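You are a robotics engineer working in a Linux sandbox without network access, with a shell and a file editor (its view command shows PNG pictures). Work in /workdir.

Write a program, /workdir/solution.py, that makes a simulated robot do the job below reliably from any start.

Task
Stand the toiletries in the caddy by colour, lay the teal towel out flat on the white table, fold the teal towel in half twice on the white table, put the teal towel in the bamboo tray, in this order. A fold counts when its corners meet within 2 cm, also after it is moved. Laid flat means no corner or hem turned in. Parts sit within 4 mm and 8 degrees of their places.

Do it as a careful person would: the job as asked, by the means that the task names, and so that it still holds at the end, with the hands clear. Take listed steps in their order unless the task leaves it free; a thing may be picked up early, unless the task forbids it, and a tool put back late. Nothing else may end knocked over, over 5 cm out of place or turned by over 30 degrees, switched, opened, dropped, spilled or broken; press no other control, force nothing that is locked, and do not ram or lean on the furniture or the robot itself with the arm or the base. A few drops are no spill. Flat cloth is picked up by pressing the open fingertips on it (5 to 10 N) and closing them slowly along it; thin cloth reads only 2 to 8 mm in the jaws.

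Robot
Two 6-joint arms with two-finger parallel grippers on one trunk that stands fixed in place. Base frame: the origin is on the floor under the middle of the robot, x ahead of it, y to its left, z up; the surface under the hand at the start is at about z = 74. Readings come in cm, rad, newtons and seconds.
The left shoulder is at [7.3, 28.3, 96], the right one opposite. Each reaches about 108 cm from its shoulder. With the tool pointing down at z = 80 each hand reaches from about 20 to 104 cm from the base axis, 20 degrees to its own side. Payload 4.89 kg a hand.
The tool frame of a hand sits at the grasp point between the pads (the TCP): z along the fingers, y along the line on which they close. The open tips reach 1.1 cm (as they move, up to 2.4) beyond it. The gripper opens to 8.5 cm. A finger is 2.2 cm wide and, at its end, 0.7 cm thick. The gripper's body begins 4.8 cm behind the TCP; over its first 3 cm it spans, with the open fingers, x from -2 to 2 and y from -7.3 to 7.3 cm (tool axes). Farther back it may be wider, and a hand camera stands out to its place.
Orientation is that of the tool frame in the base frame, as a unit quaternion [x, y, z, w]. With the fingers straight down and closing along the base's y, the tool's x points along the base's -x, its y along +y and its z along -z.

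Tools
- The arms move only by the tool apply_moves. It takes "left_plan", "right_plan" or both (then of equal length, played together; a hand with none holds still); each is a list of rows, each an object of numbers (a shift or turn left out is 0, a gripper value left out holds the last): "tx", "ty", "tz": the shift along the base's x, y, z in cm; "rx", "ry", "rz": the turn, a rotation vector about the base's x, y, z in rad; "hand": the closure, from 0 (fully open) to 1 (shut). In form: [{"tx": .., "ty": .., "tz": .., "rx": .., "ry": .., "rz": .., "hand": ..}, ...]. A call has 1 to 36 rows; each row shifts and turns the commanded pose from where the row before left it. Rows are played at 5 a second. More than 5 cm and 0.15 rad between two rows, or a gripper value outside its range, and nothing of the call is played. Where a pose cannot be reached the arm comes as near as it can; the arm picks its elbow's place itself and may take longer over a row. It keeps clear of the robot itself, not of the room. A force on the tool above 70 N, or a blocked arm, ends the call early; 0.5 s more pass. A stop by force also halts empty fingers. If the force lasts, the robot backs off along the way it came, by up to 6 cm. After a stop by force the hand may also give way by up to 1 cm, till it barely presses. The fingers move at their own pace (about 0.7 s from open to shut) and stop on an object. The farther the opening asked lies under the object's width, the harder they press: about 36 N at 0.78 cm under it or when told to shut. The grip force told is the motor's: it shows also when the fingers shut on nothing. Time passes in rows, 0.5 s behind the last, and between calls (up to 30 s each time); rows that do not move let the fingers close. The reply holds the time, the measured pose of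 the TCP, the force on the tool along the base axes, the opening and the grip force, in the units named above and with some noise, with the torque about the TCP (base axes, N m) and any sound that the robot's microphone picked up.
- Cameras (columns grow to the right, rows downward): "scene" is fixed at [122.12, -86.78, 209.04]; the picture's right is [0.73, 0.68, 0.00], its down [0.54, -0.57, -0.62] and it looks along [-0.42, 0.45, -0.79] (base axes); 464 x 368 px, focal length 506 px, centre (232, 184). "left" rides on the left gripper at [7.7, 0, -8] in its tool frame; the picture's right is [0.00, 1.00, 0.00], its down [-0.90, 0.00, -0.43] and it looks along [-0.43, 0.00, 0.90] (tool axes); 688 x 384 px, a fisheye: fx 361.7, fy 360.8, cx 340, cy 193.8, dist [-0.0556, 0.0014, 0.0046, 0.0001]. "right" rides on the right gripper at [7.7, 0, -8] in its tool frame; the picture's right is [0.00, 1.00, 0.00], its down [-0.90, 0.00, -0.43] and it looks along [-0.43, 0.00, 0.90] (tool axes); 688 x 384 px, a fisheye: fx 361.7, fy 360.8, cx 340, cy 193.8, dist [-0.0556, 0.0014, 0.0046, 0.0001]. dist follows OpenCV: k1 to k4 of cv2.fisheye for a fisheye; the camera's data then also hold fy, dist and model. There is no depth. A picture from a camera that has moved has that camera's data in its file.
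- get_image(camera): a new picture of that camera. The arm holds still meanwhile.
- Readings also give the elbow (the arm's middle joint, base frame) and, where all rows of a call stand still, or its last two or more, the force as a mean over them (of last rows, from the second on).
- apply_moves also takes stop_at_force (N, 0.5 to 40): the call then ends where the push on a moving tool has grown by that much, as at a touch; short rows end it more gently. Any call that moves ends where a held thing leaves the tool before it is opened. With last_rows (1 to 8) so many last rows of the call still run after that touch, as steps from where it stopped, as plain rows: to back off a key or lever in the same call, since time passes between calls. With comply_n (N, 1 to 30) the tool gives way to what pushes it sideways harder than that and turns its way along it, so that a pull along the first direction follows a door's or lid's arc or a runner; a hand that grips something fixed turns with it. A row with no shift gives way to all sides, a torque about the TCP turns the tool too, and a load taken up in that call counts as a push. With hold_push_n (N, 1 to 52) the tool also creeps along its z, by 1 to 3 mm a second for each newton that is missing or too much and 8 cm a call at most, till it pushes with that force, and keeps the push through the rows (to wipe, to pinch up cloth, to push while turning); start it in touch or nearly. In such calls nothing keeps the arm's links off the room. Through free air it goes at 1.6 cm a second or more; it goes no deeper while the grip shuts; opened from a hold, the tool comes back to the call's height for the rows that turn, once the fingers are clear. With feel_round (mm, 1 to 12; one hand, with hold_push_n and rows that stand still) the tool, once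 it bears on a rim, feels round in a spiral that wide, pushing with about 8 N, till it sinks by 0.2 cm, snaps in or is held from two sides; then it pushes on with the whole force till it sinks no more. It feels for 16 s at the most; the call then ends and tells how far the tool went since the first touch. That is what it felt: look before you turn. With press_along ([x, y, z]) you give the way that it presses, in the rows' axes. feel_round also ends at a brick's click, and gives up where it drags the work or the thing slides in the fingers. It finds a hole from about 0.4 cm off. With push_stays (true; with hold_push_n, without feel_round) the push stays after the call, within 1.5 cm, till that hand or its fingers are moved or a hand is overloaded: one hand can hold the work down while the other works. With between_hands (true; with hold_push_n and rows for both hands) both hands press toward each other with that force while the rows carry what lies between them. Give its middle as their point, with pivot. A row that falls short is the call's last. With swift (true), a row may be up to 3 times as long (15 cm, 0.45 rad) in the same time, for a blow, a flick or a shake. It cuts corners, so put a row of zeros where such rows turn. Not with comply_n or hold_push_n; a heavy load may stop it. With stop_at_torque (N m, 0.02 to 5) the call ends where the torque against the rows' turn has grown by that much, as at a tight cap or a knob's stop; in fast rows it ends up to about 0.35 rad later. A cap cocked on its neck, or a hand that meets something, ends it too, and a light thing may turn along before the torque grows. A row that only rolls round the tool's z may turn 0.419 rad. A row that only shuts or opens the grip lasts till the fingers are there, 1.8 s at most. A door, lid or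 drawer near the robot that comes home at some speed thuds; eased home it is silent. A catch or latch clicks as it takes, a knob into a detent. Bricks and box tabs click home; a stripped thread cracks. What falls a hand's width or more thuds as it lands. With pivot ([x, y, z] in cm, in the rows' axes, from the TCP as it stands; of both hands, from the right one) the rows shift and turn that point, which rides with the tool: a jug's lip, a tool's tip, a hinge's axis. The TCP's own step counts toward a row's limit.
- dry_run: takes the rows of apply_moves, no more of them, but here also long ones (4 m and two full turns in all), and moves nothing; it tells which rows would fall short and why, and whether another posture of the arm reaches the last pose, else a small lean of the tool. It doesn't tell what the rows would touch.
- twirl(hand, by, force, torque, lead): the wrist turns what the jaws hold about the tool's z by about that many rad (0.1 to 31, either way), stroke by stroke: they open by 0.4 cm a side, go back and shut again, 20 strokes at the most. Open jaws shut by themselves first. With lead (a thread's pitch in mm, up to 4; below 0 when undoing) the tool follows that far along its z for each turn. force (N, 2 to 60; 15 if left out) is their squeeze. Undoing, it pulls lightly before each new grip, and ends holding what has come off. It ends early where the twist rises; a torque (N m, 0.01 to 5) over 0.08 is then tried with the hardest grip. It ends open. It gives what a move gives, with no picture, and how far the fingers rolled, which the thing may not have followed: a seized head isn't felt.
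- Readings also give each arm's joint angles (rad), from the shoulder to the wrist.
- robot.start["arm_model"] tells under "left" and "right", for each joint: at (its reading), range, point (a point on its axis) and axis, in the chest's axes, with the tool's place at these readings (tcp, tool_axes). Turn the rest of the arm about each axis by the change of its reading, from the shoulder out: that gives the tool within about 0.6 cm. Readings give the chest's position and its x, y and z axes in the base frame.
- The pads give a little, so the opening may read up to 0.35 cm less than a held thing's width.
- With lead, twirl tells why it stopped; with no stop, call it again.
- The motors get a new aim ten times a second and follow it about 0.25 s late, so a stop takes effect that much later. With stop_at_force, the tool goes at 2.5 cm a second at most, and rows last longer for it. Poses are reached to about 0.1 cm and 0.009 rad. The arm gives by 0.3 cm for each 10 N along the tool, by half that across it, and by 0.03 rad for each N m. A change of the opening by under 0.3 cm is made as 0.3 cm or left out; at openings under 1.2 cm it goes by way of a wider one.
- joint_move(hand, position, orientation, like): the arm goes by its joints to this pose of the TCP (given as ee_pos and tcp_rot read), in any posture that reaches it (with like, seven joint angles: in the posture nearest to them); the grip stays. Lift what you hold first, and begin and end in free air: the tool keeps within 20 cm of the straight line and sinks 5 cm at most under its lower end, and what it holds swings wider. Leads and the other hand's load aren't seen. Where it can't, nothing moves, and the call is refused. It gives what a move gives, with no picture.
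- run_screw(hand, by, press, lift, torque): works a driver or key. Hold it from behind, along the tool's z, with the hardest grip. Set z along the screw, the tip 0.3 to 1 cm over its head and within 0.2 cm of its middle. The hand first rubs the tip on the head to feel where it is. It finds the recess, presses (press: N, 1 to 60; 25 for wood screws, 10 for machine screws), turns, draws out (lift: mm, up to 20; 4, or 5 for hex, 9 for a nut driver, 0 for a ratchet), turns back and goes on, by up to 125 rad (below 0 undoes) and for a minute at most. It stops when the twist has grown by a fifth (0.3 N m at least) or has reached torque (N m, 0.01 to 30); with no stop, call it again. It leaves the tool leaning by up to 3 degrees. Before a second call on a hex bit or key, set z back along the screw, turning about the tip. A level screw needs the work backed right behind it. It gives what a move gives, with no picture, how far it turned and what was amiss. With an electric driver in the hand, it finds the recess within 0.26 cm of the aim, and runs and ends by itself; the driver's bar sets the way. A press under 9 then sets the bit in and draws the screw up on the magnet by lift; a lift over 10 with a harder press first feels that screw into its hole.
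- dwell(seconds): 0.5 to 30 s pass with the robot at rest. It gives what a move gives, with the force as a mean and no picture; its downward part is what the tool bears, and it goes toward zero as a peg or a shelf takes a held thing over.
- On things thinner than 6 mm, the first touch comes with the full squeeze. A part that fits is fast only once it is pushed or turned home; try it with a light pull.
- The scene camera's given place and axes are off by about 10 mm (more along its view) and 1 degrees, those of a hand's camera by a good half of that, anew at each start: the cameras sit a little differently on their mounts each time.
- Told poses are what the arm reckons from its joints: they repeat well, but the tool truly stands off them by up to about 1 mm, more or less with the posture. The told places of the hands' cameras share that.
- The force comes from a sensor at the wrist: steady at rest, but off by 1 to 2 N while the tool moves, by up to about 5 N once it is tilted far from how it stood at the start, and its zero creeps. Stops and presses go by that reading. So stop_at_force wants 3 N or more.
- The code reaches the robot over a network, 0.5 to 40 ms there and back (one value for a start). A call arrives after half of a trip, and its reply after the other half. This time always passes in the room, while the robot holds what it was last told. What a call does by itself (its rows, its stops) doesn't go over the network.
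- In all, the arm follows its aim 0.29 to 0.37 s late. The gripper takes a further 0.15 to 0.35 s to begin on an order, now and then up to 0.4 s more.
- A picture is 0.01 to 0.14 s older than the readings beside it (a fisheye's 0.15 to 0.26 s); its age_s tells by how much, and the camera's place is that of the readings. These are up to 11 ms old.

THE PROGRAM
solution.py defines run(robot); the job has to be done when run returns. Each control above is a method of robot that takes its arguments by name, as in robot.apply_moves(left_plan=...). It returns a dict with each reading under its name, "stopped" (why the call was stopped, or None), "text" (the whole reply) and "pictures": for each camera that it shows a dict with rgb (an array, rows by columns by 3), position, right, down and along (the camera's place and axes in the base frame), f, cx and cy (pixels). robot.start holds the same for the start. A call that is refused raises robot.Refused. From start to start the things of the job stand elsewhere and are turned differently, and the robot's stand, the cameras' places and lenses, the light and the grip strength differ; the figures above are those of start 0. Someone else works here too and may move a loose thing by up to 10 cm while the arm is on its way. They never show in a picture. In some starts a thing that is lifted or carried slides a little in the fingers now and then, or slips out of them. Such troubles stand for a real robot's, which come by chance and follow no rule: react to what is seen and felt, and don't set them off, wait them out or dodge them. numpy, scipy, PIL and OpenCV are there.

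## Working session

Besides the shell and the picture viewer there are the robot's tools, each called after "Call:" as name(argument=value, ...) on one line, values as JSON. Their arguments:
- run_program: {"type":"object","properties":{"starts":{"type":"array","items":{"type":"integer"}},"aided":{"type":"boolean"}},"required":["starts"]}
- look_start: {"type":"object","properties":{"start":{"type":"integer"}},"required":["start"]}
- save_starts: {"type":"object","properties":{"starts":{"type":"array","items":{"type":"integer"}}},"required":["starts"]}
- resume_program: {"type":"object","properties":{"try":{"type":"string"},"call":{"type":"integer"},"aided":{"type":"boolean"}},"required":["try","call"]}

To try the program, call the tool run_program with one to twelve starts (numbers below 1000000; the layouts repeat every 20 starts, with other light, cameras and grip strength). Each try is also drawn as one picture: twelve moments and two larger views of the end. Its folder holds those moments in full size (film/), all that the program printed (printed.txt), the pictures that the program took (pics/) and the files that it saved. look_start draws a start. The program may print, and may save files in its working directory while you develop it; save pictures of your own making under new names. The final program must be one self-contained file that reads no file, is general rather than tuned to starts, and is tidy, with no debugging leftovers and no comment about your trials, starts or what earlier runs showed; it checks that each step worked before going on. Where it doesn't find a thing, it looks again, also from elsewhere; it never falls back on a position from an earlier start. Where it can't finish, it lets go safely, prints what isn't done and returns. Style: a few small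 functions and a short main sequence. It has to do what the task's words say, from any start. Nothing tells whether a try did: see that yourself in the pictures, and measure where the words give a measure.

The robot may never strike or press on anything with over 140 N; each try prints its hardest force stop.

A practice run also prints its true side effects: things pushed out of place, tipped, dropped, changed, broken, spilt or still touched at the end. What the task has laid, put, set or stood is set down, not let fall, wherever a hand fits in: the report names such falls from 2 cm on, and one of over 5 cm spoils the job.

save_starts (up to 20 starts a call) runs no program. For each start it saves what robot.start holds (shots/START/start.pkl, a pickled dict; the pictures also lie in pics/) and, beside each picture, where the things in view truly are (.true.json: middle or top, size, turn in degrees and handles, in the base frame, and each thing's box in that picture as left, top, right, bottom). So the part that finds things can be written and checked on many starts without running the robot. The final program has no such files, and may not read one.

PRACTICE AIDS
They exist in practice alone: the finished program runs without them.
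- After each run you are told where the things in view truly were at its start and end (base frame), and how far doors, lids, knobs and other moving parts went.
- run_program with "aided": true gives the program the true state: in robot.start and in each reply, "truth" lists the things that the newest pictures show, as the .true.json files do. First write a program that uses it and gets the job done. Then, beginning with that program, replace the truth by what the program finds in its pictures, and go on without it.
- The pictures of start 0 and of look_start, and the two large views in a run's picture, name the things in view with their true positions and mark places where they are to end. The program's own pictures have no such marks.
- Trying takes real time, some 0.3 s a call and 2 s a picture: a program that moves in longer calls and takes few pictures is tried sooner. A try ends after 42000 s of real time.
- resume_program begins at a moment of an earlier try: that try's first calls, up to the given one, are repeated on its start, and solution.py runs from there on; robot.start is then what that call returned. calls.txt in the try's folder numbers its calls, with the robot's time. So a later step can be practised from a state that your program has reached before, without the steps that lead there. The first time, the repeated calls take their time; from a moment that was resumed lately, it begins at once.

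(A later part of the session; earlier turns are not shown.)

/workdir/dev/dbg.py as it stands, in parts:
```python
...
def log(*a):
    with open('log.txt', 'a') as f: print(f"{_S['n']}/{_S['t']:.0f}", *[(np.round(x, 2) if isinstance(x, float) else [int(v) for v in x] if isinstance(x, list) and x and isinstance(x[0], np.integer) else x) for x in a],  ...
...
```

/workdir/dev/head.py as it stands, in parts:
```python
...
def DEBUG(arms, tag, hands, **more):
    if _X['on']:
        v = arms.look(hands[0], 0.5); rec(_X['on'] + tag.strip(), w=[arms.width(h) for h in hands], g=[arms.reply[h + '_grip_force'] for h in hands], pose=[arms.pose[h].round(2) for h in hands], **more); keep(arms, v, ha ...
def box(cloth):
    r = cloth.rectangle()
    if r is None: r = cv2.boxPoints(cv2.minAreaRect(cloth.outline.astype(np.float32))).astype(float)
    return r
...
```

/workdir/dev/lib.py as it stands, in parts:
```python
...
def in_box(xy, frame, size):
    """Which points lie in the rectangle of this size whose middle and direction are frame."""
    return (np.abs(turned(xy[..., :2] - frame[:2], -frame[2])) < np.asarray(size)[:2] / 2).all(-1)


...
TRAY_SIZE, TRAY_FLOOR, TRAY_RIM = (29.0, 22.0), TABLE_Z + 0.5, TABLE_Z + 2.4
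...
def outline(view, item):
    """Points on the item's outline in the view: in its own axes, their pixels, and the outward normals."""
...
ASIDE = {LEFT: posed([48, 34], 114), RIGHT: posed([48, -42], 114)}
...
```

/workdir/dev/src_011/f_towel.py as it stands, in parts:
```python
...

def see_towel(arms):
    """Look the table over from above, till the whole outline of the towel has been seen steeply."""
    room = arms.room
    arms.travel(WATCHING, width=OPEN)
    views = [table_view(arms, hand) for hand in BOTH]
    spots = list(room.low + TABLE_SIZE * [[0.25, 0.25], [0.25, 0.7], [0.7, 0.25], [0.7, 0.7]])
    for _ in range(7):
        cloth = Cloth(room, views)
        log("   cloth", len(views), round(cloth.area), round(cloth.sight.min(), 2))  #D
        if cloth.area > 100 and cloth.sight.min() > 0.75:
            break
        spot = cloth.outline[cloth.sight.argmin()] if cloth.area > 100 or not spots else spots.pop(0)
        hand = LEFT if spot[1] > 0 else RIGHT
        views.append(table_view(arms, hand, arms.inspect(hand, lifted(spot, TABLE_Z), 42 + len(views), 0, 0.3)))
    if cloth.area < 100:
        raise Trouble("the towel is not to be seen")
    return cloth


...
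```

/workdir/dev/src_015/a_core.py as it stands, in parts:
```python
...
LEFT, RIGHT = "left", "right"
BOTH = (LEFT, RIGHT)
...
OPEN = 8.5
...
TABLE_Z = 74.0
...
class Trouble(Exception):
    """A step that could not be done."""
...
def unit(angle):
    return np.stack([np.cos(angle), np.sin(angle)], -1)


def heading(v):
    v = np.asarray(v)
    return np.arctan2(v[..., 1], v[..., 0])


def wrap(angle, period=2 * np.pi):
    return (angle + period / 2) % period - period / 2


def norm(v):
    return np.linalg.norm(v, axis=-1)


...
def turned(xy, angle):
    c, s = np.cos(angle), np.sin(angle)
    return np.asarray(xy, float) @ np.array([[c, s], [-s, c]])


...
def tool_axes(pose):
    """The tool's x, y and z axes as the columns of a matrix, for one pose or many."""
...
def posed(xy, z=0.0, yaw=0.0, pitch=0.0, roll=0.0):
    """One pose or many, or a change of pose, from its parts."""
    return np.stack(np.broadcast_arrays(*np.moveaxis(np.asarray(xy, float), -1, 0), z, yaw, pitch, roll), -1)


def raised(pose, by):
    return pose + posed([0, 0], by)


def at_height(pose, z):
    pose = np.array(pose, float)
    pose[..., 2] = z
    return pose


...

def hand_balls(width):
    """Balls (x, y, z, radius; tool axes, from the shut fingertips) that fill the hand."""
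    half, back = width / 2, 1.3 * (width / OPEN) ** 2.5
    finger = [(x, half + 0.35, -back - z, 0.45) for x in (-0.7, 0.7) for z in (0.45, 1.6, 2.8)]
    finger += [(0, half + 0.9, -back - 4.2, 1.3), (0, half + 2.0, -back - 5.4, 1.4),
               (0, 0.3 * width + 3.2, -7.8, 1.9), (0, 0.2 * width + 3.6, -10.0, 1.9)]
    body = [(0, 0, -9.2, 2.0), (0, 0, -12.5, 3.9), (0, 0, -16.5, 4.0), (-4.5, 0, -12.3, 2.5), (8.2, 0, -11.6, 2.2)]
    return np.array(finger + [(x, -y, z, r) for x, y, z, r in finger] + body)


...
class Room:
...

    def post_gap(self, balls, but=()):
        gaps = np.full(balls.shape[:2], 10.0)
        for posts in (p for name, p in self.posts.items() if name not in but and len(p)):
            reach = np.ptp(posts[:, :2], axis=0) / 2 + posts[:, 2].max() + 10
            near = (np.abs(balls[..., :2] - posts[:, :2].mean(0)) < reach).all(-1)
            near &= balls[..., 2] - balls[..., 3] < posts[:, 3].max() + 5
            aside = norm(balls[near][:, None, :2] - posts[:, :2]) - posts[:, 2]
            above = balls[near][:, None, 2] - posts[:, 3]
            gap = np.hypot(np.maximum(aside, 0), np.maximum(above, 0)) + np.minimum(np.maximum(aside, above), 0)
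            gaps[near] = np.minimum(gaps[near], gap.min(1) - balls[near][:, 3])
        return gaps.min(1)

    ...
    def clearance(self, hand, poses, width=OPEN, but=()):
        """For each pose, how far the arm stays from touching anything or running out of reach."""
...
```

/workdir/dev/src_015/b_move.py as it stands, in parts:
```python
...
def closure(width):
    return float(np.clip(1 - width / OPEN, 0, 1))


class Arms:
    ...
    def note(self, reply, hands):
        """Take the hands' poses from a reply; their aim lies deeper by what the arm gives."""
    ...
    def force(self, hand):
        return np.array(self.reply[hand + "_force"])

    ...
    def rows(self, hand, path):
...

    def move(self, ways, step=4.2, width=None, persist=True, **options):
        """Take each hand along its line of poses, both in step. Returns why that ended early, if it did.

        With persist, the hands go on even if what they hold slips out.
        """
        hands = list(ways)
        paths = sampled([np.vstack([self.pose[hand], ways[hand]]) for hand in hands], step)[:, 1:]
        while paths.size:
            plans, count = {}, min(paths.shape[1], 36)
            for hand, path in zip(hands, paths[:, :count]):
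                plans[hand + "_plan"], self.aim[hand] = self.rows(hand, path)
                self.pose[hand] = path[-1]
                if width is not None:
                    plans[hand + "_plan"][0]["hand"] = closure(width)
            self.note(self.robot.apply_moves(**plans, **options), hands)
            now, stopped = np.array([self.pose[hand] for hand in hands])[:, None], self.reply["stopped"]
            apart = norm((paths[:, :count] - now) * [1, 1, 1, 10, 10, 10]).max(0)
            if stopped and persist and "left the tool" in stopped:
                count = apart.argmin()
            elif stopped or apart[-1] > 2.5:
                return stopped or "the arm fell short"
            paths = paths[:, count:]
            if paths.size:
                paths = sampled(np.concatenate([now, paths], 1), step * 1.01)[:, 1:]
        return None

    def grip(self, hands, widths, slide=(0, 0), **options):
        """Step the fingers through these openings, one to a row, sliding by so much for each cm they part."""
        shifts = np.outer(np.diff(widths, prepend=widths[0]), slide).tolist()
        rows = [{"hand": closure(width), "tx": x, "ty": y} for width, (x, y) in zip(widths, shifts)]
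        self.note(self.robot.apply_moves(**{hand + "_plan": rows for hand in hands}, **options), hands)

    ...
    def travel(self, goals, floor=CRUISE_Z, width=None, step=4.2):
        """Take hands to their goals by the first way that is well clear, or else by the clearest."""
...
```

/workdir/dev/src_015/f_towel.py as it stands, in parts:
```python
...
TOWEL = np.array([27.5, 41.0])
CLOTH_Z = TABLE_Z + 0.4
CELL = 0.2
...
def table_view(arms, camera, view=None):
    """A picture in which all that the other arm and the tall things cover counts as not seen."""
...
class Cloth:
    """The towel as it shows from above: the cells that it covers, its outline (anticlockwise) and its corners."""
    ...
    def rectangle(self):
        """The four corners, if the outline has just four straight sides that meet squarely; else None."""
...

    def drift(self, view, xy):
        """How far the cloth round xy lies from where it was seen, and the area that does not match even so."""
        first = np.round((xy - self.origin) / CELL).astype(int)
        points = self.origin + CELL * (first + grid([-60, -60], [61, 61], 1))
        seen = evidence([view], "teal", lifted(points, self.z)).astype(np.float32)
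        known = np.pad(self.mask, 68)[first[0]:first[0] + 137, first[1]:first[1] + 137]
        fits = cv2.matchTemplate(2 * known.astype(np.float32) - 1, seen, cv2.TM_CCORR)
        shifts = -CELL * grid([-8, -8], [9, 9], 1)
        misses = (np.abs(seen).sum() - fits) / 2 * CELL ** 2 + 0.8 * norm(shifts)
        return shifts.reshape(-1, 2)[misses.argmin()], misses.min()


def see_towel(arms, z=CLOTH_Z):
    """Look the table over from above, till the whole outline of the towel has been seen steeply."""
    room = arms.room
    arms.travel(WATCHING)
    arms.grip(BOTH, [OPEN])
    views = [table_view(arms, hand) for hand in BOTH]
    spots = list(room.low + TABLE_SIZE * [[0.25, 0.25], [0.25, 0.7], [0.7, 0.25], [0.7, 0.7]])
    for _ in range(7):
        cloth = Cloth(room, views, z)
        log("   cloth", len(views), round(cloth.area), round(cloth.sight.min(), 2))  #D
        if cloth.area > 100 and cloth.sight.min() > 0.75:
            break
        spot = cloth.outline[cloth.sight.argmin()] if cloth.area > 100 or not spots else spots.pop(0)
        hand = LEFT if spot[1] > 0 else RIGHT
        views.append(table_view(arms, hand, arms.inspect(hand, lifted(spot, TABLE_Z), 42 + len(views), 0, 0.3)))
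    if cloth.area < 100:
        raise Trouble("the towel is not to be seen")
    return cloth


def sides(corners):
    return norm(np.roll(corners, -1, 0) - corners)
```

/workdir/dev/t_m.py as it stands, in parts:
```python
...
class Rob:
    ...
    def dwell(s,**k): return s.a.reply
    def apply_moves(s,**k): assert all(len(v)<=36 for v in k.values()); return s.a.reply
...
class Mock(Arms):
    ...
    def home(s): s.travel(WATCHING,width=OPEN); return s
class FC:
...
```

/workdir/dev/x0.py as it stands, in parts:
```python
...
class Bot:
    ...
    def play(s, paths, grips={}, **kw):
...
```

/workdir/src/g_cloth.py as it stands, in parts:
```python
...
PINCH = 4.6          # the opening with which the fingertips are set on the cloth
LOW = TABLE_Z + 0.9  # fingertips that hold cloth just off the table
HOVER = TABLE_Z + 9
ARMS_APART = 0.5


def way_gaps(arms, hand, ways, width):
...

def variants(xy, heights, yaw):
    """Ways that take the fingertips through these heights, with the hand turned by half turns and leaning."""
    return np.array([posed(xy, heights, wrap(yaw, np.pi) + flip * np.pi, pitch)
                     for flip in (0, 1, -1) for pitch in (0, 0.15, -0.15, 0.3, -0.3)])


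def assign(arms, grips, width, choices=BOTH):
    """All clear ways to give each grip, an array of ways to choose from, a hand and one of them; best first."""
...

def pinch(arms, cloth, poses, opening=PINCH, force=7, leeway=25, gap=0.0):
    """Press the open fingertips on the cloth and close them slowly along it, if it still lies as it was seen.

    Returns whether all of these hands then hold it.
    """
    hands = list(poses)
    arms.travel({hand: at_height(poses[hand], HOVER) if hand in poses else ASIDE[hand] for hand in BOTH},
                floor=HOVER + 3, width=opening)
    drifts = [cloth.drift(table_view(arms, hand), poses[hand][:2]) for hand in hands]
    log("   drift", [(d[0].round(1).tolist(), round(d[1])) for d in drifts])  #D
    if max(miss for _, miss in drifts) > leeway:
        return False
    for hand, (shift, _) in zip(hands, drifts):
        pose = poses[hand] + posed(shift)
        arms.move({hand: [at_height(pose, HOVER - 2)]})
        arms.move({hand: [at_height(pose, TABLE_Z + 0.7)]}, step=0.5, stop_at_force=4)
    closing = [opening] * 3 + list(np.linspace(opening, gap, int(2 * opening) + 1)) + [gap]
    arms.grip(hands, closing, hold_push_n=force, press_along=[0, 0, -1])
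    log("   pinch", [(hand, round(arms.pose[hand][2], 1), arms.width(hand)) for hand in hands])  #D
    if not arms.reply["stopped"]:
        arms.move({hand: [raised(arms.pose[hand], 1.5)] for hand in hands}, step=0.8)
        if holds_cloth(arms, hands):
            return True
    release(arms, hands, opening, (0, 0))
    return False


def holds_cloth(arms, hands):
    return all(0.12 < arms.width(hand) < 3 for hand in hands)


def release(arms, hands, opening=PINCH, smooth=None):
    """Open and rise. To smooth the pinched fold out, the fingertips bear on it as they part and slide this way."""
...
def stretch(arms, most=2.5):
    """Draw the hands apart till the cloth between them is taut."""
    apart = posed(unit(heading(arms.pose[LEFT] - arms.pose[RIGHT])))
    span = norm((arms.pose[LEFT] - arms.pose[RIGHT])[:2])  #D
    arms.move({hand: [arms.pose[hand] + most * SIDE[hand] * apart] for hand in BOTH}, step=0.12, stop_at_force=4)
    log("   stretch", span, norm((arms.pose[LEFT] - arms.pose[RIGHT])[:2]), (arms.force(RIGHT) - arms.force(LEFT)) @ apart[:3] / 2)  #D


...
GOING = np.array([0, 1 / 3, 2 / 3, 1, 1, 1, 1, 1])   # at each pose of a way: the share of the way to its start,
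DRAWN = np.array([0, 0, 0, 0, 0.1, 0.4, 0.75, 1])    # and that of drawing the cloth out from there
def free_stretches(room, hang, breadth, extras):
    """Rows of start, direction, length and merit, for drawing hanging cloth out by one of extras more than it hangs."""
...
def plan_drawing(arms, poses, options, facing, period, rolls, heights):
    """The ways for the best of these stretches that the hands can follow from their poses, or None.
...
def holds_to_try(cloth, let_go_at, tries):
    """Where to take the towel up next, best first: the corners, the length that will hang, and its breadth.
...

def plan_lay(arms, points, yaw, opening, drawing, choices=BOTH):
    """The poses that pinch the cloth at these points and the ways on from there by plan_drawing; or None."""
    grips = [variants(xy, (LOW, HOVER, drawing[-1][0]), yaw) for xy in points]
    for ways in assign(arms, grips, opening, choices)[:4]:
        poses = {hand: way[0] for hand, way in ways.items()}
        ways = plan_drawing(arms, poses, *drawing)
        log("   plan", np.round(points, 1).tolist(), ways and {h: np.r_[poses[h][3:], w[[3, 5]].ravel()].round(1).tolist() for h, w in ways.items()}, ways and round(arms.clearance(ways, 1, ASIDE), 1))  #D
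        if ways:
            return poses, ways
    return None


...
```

View /workdir/dev/m.png

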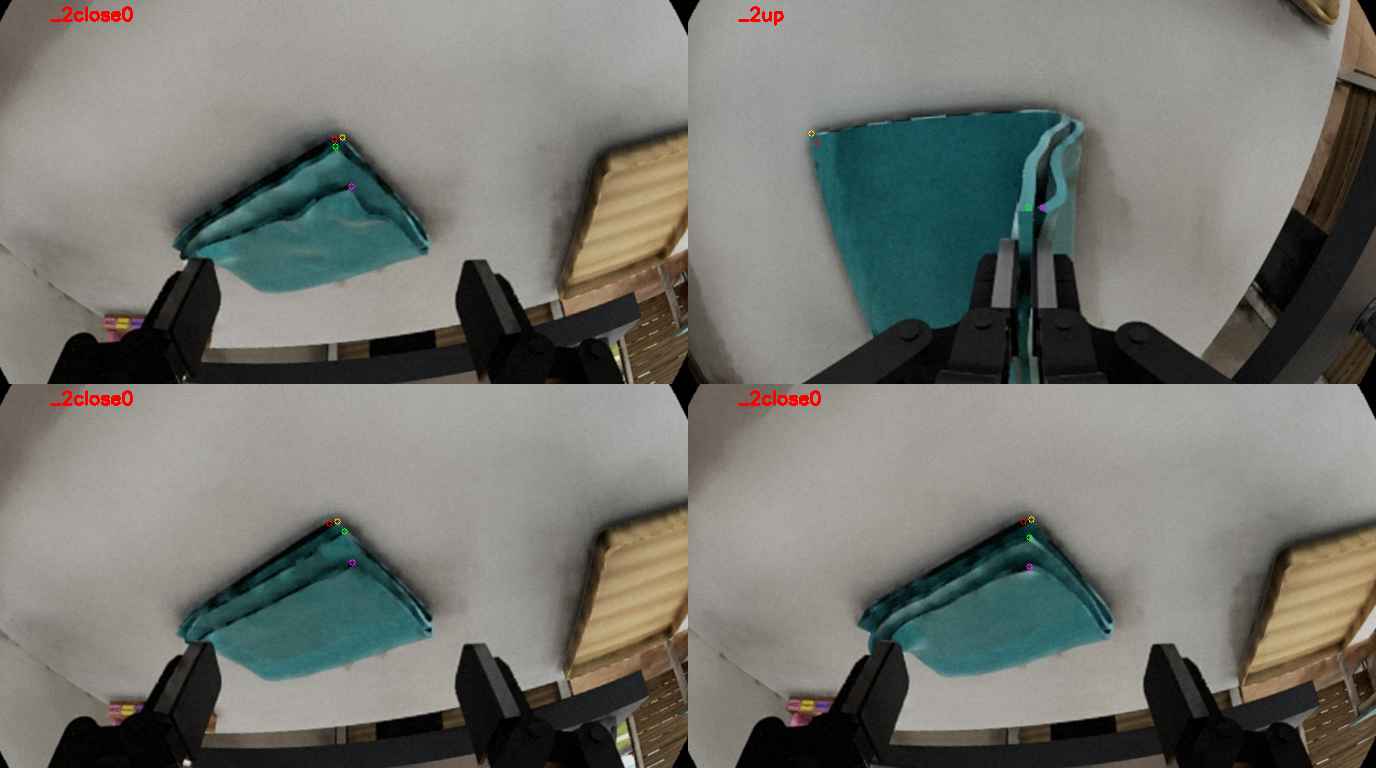

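```bash
cd /workdir && python - <<'E'
p='src/g_cloth.py'; s=open(p).read()
a=s.index("def pinch("); b=s.index("def holds_cloth")
s=s[:a]+'''def touch(arms, cloth, poses, opening):
    """Set the open fingertips on the cloth, if it still lies as it was seen. Returns whether it did."""
    arms.travel({hand: at_height(poses[hand], HOVER) if hand in poses else ASIDE[hand] for hand in BOTH},
                floor=HOVER + 3, width=opening)
    drifts = [cloth.drift(table_view(arms, hand), pose[:2]) for hand, pose in poses.items()]
    log("   drift", [(d[0].round(1).tolist(), round(d[1])) for d in drifts])  #D
    if max(miss for _, miss in drifts) > (25 if cloth.area > 450 else 50):
        return False
    for (hand, pose), (shift, _) in zip(poses.items(), drifts):
        arms.move({hand: [at_height(pose + posed(shift), HOVER - 2)]})
        arms.move({hand: [at_height(pose + posed(shift), TABLE_Z + 0.4 - set_back(opening))]}, step=0.3, stop_at_force=5)
    return True


def pinch(arms, cloth, poses):
    """Press the open fingertips on the cloth and close them slowly along it. Returns whether all then hold it."""
    hands = list(poses)
    if not touch(arms, cloth, poses, PINCH):
        return False
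    arms.grip(hands, [PINCH] * 3 + list(np.linspace(PINCH, 0, 10)) + [0], hold_push_n=7, press_along=[0, 0, -1])
    log("   pinch", [(hand, round(arms.pose[hand][2], 1), arms.width(hand)) for hand in hands])  #D
    if not arms.reply["stopped"]:
        arms.move({hand: [raised(arms.pose[hand], 1.5)] for hand in hands}, step=0.8)
        if holds_cloth(arms, hands):
            return True
    release(arms, hands, PINCH, (0, 0))
    return False


def pinned(pin, widths, rolls):
    """For these openings and rolls, the poses that keep the upper fingertip where the rolled pose pin is."""
    poses = posed(pin[:2], *pin[2:5], np.sign(pin[5]) * rolls)
    axes, widths = tool_axes(poses), np.asarray(widths)[..., None]
    poses[..., :3] += set_back(widths) * axes[..., 2] - np.sign(pin[5]) * widths / 2 * axes[..., 1]
    return poses


def scoop(arms, cloth, pins, depth, gap):
    """Take all layers at an edge: one fingertip pins them so deep inside it, the other closes along the table.

    Returns whether the cloth still lay as it was seen.
    """
    opening, paths = depth + 1.0, {}
    firsts = {hand: pinned(pin, opening, 0.03) for hand, pin in pins.items()}
    if not touch(arms, cloth, firsts, opening):
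        return False
    widths = np.r_[opening, np.linspace(opening, gap, int(3 * (opening - gap)) + 1), gap]
    for hand, pin in pins.items():
        pin, spans = pin + (arms.pose[hand] - firsts[hand]) * [1, 1, 1, 0, 0, 0], np.maximum(widths, 1.0)
        thickness = pin[2] - arms.room.ground(pin[:2]) - 1.1 * abs(pin[4]) - 0.22
        log("   stack", thickness, arms.force(hand))  #D
        paths[hand] = pinned(raised(pin, -0.1), spans, np.clip(thickness / (spans + 0.7), 0.03, SCOOP_ROLL))
    arms.move({hand: path[:1] for hand, path in paths.items()})
    arms.play(paths, widths[1:])
    return True


'''+s[b:]
s=s.replace('''ARMS_APART = 0.5
''','''ARMS_APART = 0.5
SCOOP_ROLL = 0.35
''')
s=s.replace('''def variants(xy, heights, yaw):
    """Ways that take the fingertips through these heights, with the hand turned by half turns and leaning."""
    return np.array([posed(xy, heights, wrap(yaw, np.pi) + flip * np.pi, pitch)
                     for flip in (0, 1, -1) for pitch in (0, 0.15, -0.15, 0.3, -0.3)])
''','''def variants(xy, heights, yaw, rolls=0.0):
    """Ways that take the fingertips through these places, with the hand turned by half turns and leaning."""
    return np.array([posed(xy, heights, flipped, pitch, rolls * np.cos(flipped - yaw))
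                     for flipped in wrap(yaw, np.pi) + np.array([0, np.pi, -np.pi]) for pitch in (0, 0.15, -0.15, 0.3, -0.3)])
''')
a=s.index("def plan_lay(");
s=s[:a]+'''def plan_lay(arms, points, yaw, options, facing, period, rolls, heights):
    """The ways by plan_drawing for hands that pinch the cloth at these points, or None."""
    for ways in assign(arms, [variants(xy, (LOW, HOVER, heights[0]), yaw) for xy in points], PINCH)[:4]:
        ways = plan_drawing(arms, {hand: way[0] for hand, way in ways.items()}, options, facing, period, rolls, heights)
        log("   plan", np.round(points, 1).tolist(), ways and {h: w[[0, 3, -1]].round(1).tolist() for h, w in ways.items()}, ways and round(arms.clearance(ways, 1, ASIDE), 1))  #D
        if ways:
            return ways
    return None


def drawn_toward(ways):
    way = next(iter(ways.values()))
    return heading(way[-1] - way[3])


def draw_out(arms, ways):
    """Lift the held cloth till it hangs still, taut between the hands, and draw it out along the ways."""
    arms.move({hand: way[:4] for hand, way in ways.items()}, step=2.5)
    if len(ways) == 2 and holds_cloth(arms, ways):
        stretch(arms)
    arms.robot.dwell(seconds=1.5)
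    DEBUG(arms, "up", list(ways))  #D
    arms.move({hand: way[4:] + posed((arms.pose[hand] - way[3])[:2]) for hand, way in ways.items()}, step=1.8)
    DEBUG(arms, "down", list(ways))  #D


def spread(arms, cloth, let_go_at, tries):
    """Take the towel up and draw it out over the table once. Returns where the hands let go of it."""
    for corners, hang, breadth in holds_to_try(cloth, let_go_at, tries):
        points = [cloth.outline[k] + (1.9 + max(1.5 - cloth.angles[k], 0)) * cloth.inward[k] for k in corners]
        yaw = heading(points[1] - points[0] if len(points) == 2 else cloth.inward[corners[0]])
        facing, period = yaw - np.pi / 2 * (len(points) - 1), 2 * np.pi if breadth in TOWEL else np.pi
        heights = LOW + np.interp(GOING + DRAWN, [0, 1, 2], [12, hang + 1.5, 0])
        options = free_stretches(arms.room, hang, breadth, (10, 5, 1))
        if ways := plan_lay(arms, points, yaw, options, facing, period, 0, heights):
            if pinch(arms, cloth, {hand: way[0] for hand, way in ways.items()}):
                draw_out(arms, ways)
                release(arms, list(ways), PINCH, 0.6 * unit(drawn_toward(ways)))
            return np.array([arms.pose[hand][:2] for hand in ways])
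    raise Trouble("there is no way to take the towel up")
'''
open(p,'w').write(s)

p='src/a_core.py'; s=open(p).read()
s=s.replace('''def hand_balls(width):''','''def set_back(width):
    """How far the fingertips, at this opening, stay behind where they are when shut."""
    return 1.3 * (width / OPEN) ** 2.5


def hand_balls(width):''').replace("half, back = width / 2, 1.3 * (width / OPEN) ** 2.5","half, back = width / 2, set_back(width)")
s=s.replace('''    def post_gap(self''','''    def ground(self, xy):
        return TRAY_FLOOR if in_box(xy, self.tray, TRAY_SIZE) else TABLE_Z

    def post_gap(self''')
open(p,'w').write(s)

p='src/b_move.py'; s=open(p).read()
s=s.replace('''    def move(self, ways''','''    def play(self, paths, widths=(), **options):
        """One call, with a row for each pose of the paths; its first rows ask for these openings."""
        plans = {}
        for hand, path in paths.items():
            plans[hand + "_plan"], self.aim[hand] = self.rows(hand, path)
            self.pose[hand] = path[-1]
            for row, width in zip(plans[hand + "_plan"], widths):
                row["hand"] = closure(width)
        self.note(self.robot.apply_moves(**plans, **options), list(paths))

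    def move(self, ways''')
s=s.replace('''            plans, count = {}, min(paths.shape[1], 36)
            for hand, path in zip(hands, paths[:, :count]):
                plans[hand + "_plan"], self.aim[hand] = self.rows(hand, path)
                self.pose[hand] = path[-1]
                if width is not None:
                    plans[hand + "_plan"][0]["hand"] = closure(width)
            self.note(self.robot.apply_moves(**plans, **options), hands)
''','''            count = min(paths.shape[1], 36)
            self.play(dict(zip(hands, paths[:, :count])), [] if width is None else [width], **options)
''')
open(p,'w').write(s)

p='src/f_towel.py'; s=open(p).read()
s=s.replace('''    def drift(self''','''    def box(self, toward):
        """The towel's corners, or else those of the least box round it: the two that lie this way first, anticlockwise."""
        corners = self.rectangle()
        if corners is None:
            corners = cv2.boxPoints(cv2.minAreaRect(self.outline.astype(np.float32))).astype(float)
        corners = corners[np.argsort(heading(corners - self.middle))]
        return np.roll(corners, -np.argmax(np.sin(heading(np.roll(corners, -1, 0) - corners) - toward)), 0)

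    def drift(self''')
s=s.replace("def see_towel(arms, z=CLOTH_Z):","def see_towel(arms):").replace("cloth = Cloth(room, views, z)","cloth = Cloth(room, views, TABLE_Z + 1)")
s=s.replace('''        raise Trouble("the towel is not to be seen")
    return cloth
''','''        raise Trouble("the towel is not to be seen")
    layers = min(TOWEL.prod() / cloth.area, 4)
    return Cloth(room, views, room.ground(cloth.middle) + 0.1 + layers * THICKNESS / 2)
''').replace("CLOTH_Z = TABLE_Z + 0.4","THICKNESS = 0.55")
open(p,'w').write(s)
E
grep -n "CLOTH_Z\|persist\|choices" src/*.py
cat > src/h_fold.py <<'E'


# ---------------------------------------------------------------- folding the towel

Q = dict(shift1=0.45, skew=0.2, pre=0.0, slant=0.0, d2=4.0, gap2=1.2, shift2=0.8, inset2=2.6, open2=3.8, d3=7.0, gap3=0.0, aside=2.5, roll3=0.5)  #D


def fold_once(arms, cloth):
    """Lift the flat towel by its middle and lay it down double. Returns the way in which its crease then lies."""
    corners = cloth.box(0)
    a, b, c, d = corners if sides(corners)[0] < sides(corners)[1] else np.roll(corners, 1, 0)
    ends, across = [(a + d) / 2, (b + c) / 2], heading(b + c - a - d)
    points, hang = [ends[0] + 1.8 * unit(across), ends[1] - 1.8 * unit(across)], (TOWEL[1] - PINCH) / 2 + 0.5
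    for extra in (9, 5):
        options = free_stretches(arms.room, hang, TOWEL[0], [extra])
        options[:, 4] -= 0.15 * norm(options[:, :2] + (extra + hang / 2) * unit(options[:, 2]) - [56, -3])
        options[:, 4] += 2 * np.abs(np.sin(options[:, 2]))
        heights = TABLE_Z + np.r_[[hang + 3] * 4, np.minimum(hang, 2.2 + 0.75 * (1 - DRAWN[4:]) * (hang + extra))]
        rolls = Q['pre'] * GOING + (0.8 - Q['pre']) * DRAWN ** 2
        if ways := plan_lay(arms, points, across, options, across - np.pi / 2, np.pi, rolls, heights):
            break
    else:
        raise Trouble("there is no room for the first fold")
    ahead = drawn_toward(ways) + ways[LEFT][0, 3] - ways[LEFT][3, 3]
    poses = {hand: way[0] + posed((Q['skew'] * np.sin(heading(way[0, :2] - cloth.middle) - ahead) - Q['shift1']) * unit(ahead))
             for hand, way in ways.items()}
    for hand, way in ways.items():  #D
        way += posed(np.outer(DRAWN, Q['slant'] * unit(drawn_toward(ways) + np.pi / 2)))  #D
    TRACK(1, cloth.middle, ahead, drawn_toward(ways))  #D
    if pinch(arms, cloth, poses):
        draw_out(arms, ways)
        release(arms, BOTH, 3.8)
    return drawn_toward(ways)


def fold_twice(arms, cloth, crease):
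    """Take one end of the doubled towel and lay it over on the other."""
    a, b, c, d = cloth.box(crease + np.pi / 2)
    depth, along, over = Q['d2'], unit(heading(b - a)), unit(heading(c + d - a - b))
    shares = np.array([0, 0.03, 0.25, 0.45, 0.55, 0.75, 0.9, 1])
    lines = [(first + aside + depth * over, last + aside - (depth - Q['shift2']) * over)
             for first, last, aside in ((a, d, 2.8 * along), (b, c, -Q['inset2'] * along))]
    heights = LOW + np.array([0, 2.1, 6.3, 8.7, 8.9, 5.6, 3.2, 1.5]) + 0.9 * np.minimum(shares, 1 - shares) * 2 * (4 - depth)
    for roll in (0.8, 0.65, 0.5):
        rolls = np.interp(shares, [0, 0.5, 1], [-SCOOP_ROLL, 0.1, roll])
        grips = [variants(p + np.outer(shares, q - p), heights, heading(over) + np.pi / 2, rolls) for p, q in lines]
        for ways in assign(arms, grips, 4.0)[:1]:
            TRACK(2, cloth.middle, heading(over), roll)  #D
            if scoop(arms, cloth, {hand: way[0] for hand, way in ways.items()}, depth, Q['gap2']):
                DEBUG(arms, "pinched", list(ways)[::-1])  #D
                arms.move({hand: way[1:] for hand, way in ways.items()}, step=1.6)
                DEBUG(arms, "down", list(ways)[::-1])  #D
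                release(arms, BOTH, Q['open2'])
            return
    raise Trouble("there is no room for the second fold")


def put_in_tray(arms, cloth, crease):
    """Take the folded towel by its hems, let it hang and lay it in the tray. Returns the way of its first crease."""
    room, depth, extra = arms.room, Q['d3'], 3.0
    a, b, c, d = cloth.box(crease + np.pi)
    ahead, length = heading(a + b - c - d), norm(a + b - c - d) / 2
    pin, hang = (a + b) / 2 + turned([-depth, Q['aside']], ahead), length - depth + 0.3
    options = np.array([[*room.tray[:2] + turned([0.8 - length / 2 - extra, Q['aside']], way), wrap(way), hang + extra, 0]
                        for way in (room.tray[2], room.tray[2] + np.pi)])
    heights = TRAY_FLOOR + np.r_[[hang + 5] * 4, hang + 0.5, 2.2 + 0.95 * (1 - DRAWN[5:]) * (hang + extra)]
    lifting = pin - np.outer([0, 0, 4, hang - 3], unit(ahead)), [LOW, LOW + 1.2, LOW + 7, heights[0]]
    for lifts in assign(arms, [variants(*lifting, ahead + np.pi / 2, SCOOP_ROLL * np.array([0.2, 1, 1, 0.6]))], OPEN, [RIGHT]):
        lift = lifts[RIGHT]
        if ways := plan_drawing(arms, {RIGHT: lift[-1]}, options, ahead, 2 * np.pi, 0.2 + (Q['roll3'] - 0.2) * DRAWN ** 2, heights):
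            TRACK(3, cloth.middle, 0, lift[0, 4])  #D
            if not scoop(arms, cloth, {RIGHT: lift[0]}, depth, Q['gap3']):
                return crease
            DEBUG(arms, "pinched", [RIGHT])  #D
            TRACK(4, cloth.middle, drawn_toward(ways) - ahead, 0)  #D
            arms.move({RIGHT: lift[1:]}, step=2.0)
            draw_out(arms, ways)
            release(arms, [RIGHT], 3.8)
            return drawn_toward(ways) + np.pi
    raise Trouble("there is no way to take the towel to the tray")
E
cat > dev/t_9.py <<'E'
import sys; sys.path.insert(0,'/workdir/dev')
from t_m import *
G['DEBUG']=lambda *a,**k: None
FC.box=Cloth.box; FC.middle=property(lambda s:s.r.mean(0)); FC.area=600
R=[]; G['TRACK']=lambda s,m,a,b: R.append(b) if s==2 else None
for k in map(int,sys.argv[1:]):
    a=Mock(k); out=''; t0=time.time(); R.clear(); info=[]
    for j,ang in enumerate((0,.5,1.0,1.57,2.1,2.6)):
        try:
            c=np.array([[58,-3],[68,3],[52,-6]][j%3]); cr=fold_once(a.home(),FC(c,np.array([41,27.5]),ang)); out+='.'
            c=np.mean([a.pose[h][:2] for h in BOTH],0)-unit(cr)*11; info.append((*c.round().astype(int).tolist(),round(float(cr),1)))
            fold_twice(a.home(),FC(c,np.array([20.3,27.5]),cr),cr); out+='.'
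            put_in_tray(a.home(),FC(c-7*unit(cr+np.pi/2),np.array([20.3,14.3]),cr),cr); out+='. '
        except Trouble as e: out+='x '; info.append(str(e)[-12:])
    print(k,a.tb,out,round(time.time()-t0,1),[r for r in R if r<.8],info if 'x' in out else '')
E
sh dev/build.sh; python dev/t_9.py 0 1 2 3 4 5 6 7 8 9 & python dev/t_9.py 10 11 12 13 14 15 16 17 18 19; wait
```

```text
src/b_move.py:56:    def move(self, ways, step=4.2, width=None, persist=True, **options):
src/b_move.py:59:        With persist, the hands go on even if what they hold slips out.
src/b_move.py:68:            if stopped and persist and "left the tool" in stopped:
src/g_cloth.py:23:def assign(arms, grips, width, choices=BOTH):
src/g_cloth.py:26:    for hands in itertools.permutations(choices, len(grips)):
0 [ 70. -10.] ... ... ... .x .x .x  3.4 [0.65] [(55, -6, -2.9), (56, -7, 1.6), (56, -7, 1.6), (55, -6, 2.9), ' second fold', (55, -6, 2.9), ' second fold', (55, -6, 2.9), ' second fold']
1 [ 55. -10.] ... ... ... ... ... ...  4.8 [0.65, 0.65, 0.65, 0.5, 0.5, 0.5] 
2 [65. -5.] ... ... .x .x ... ...  4.4 [0.5, 0.5] [(57, -8, -2.6), (57, -8, -2.6), (58, -7, -2.4), ' second fold', (50, -11, 2.9), ' second fold', (58, -8, -2.9), (58, -8, -2.9)]
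3 [55. -5.] ... ... ... ... ... ...  3.7 [0.5, 0.5, 0.5] 
4 [ 65. -10.] ... ... ... ... ... ...  4.7 [0.65, 0.65, 0.65] 
5 [60.  0.] ... ... ... ... ... ...  3.7 [0.65, 0.65, 0.65] 
6 [60.  0.] ... ... ... ... ... ...  3.8 [0.65, 0.65, 0.65] 
7 [55. -5.] ... ... ... ... ... ...  3.8 [0.5, 0.5, 0.5] 
8 [60.  0.] ... ... ... ... ... ...  3.8 [0.65, 0.65, 0.65] 
9 [ 60. -10.] ... ... ... ... ... ...  3.7 [0.65, 0.65, 0.65] 
10 [55.  0.] ... ... ... ... ... ...  4.2 [0.5, 0.5, 0.5] 
11 [65. -5.] ... ... ... ... ... ...  3.8 [0.65, 0.65, 0.65] 
12 [65.  0.] ... ... ... ... ... ...  3.9 [] 
13 [ 60. -10.] ... ... ... ... ... ...  3.8 [0.65, 0.65, 0.65, 0.65] 
14 [65. -5.] ... ... ... ... ... ...  4.2 [0.65, 0.65, 0.65] 
15 [60.  0.] ... ... ... ... ... ...  4.1 [0.65, 0.65, 0.65] 
16 [65.  5.] ... ... ... ... ... ...  3.8 [] 
17 [60.  0.] ... ... ... ... ... ...  5.1 [0.5, 0.65, 0.65] 
18 [65. -5.] ... ... ... ... ... ...  3.7 [0.65, 0.65, 0.65] 
19 [ 60. -10.] ... ... ... ... ... ...  5.5 [0.65, 0.65, 0.65, 0.65, 0.65] 
```

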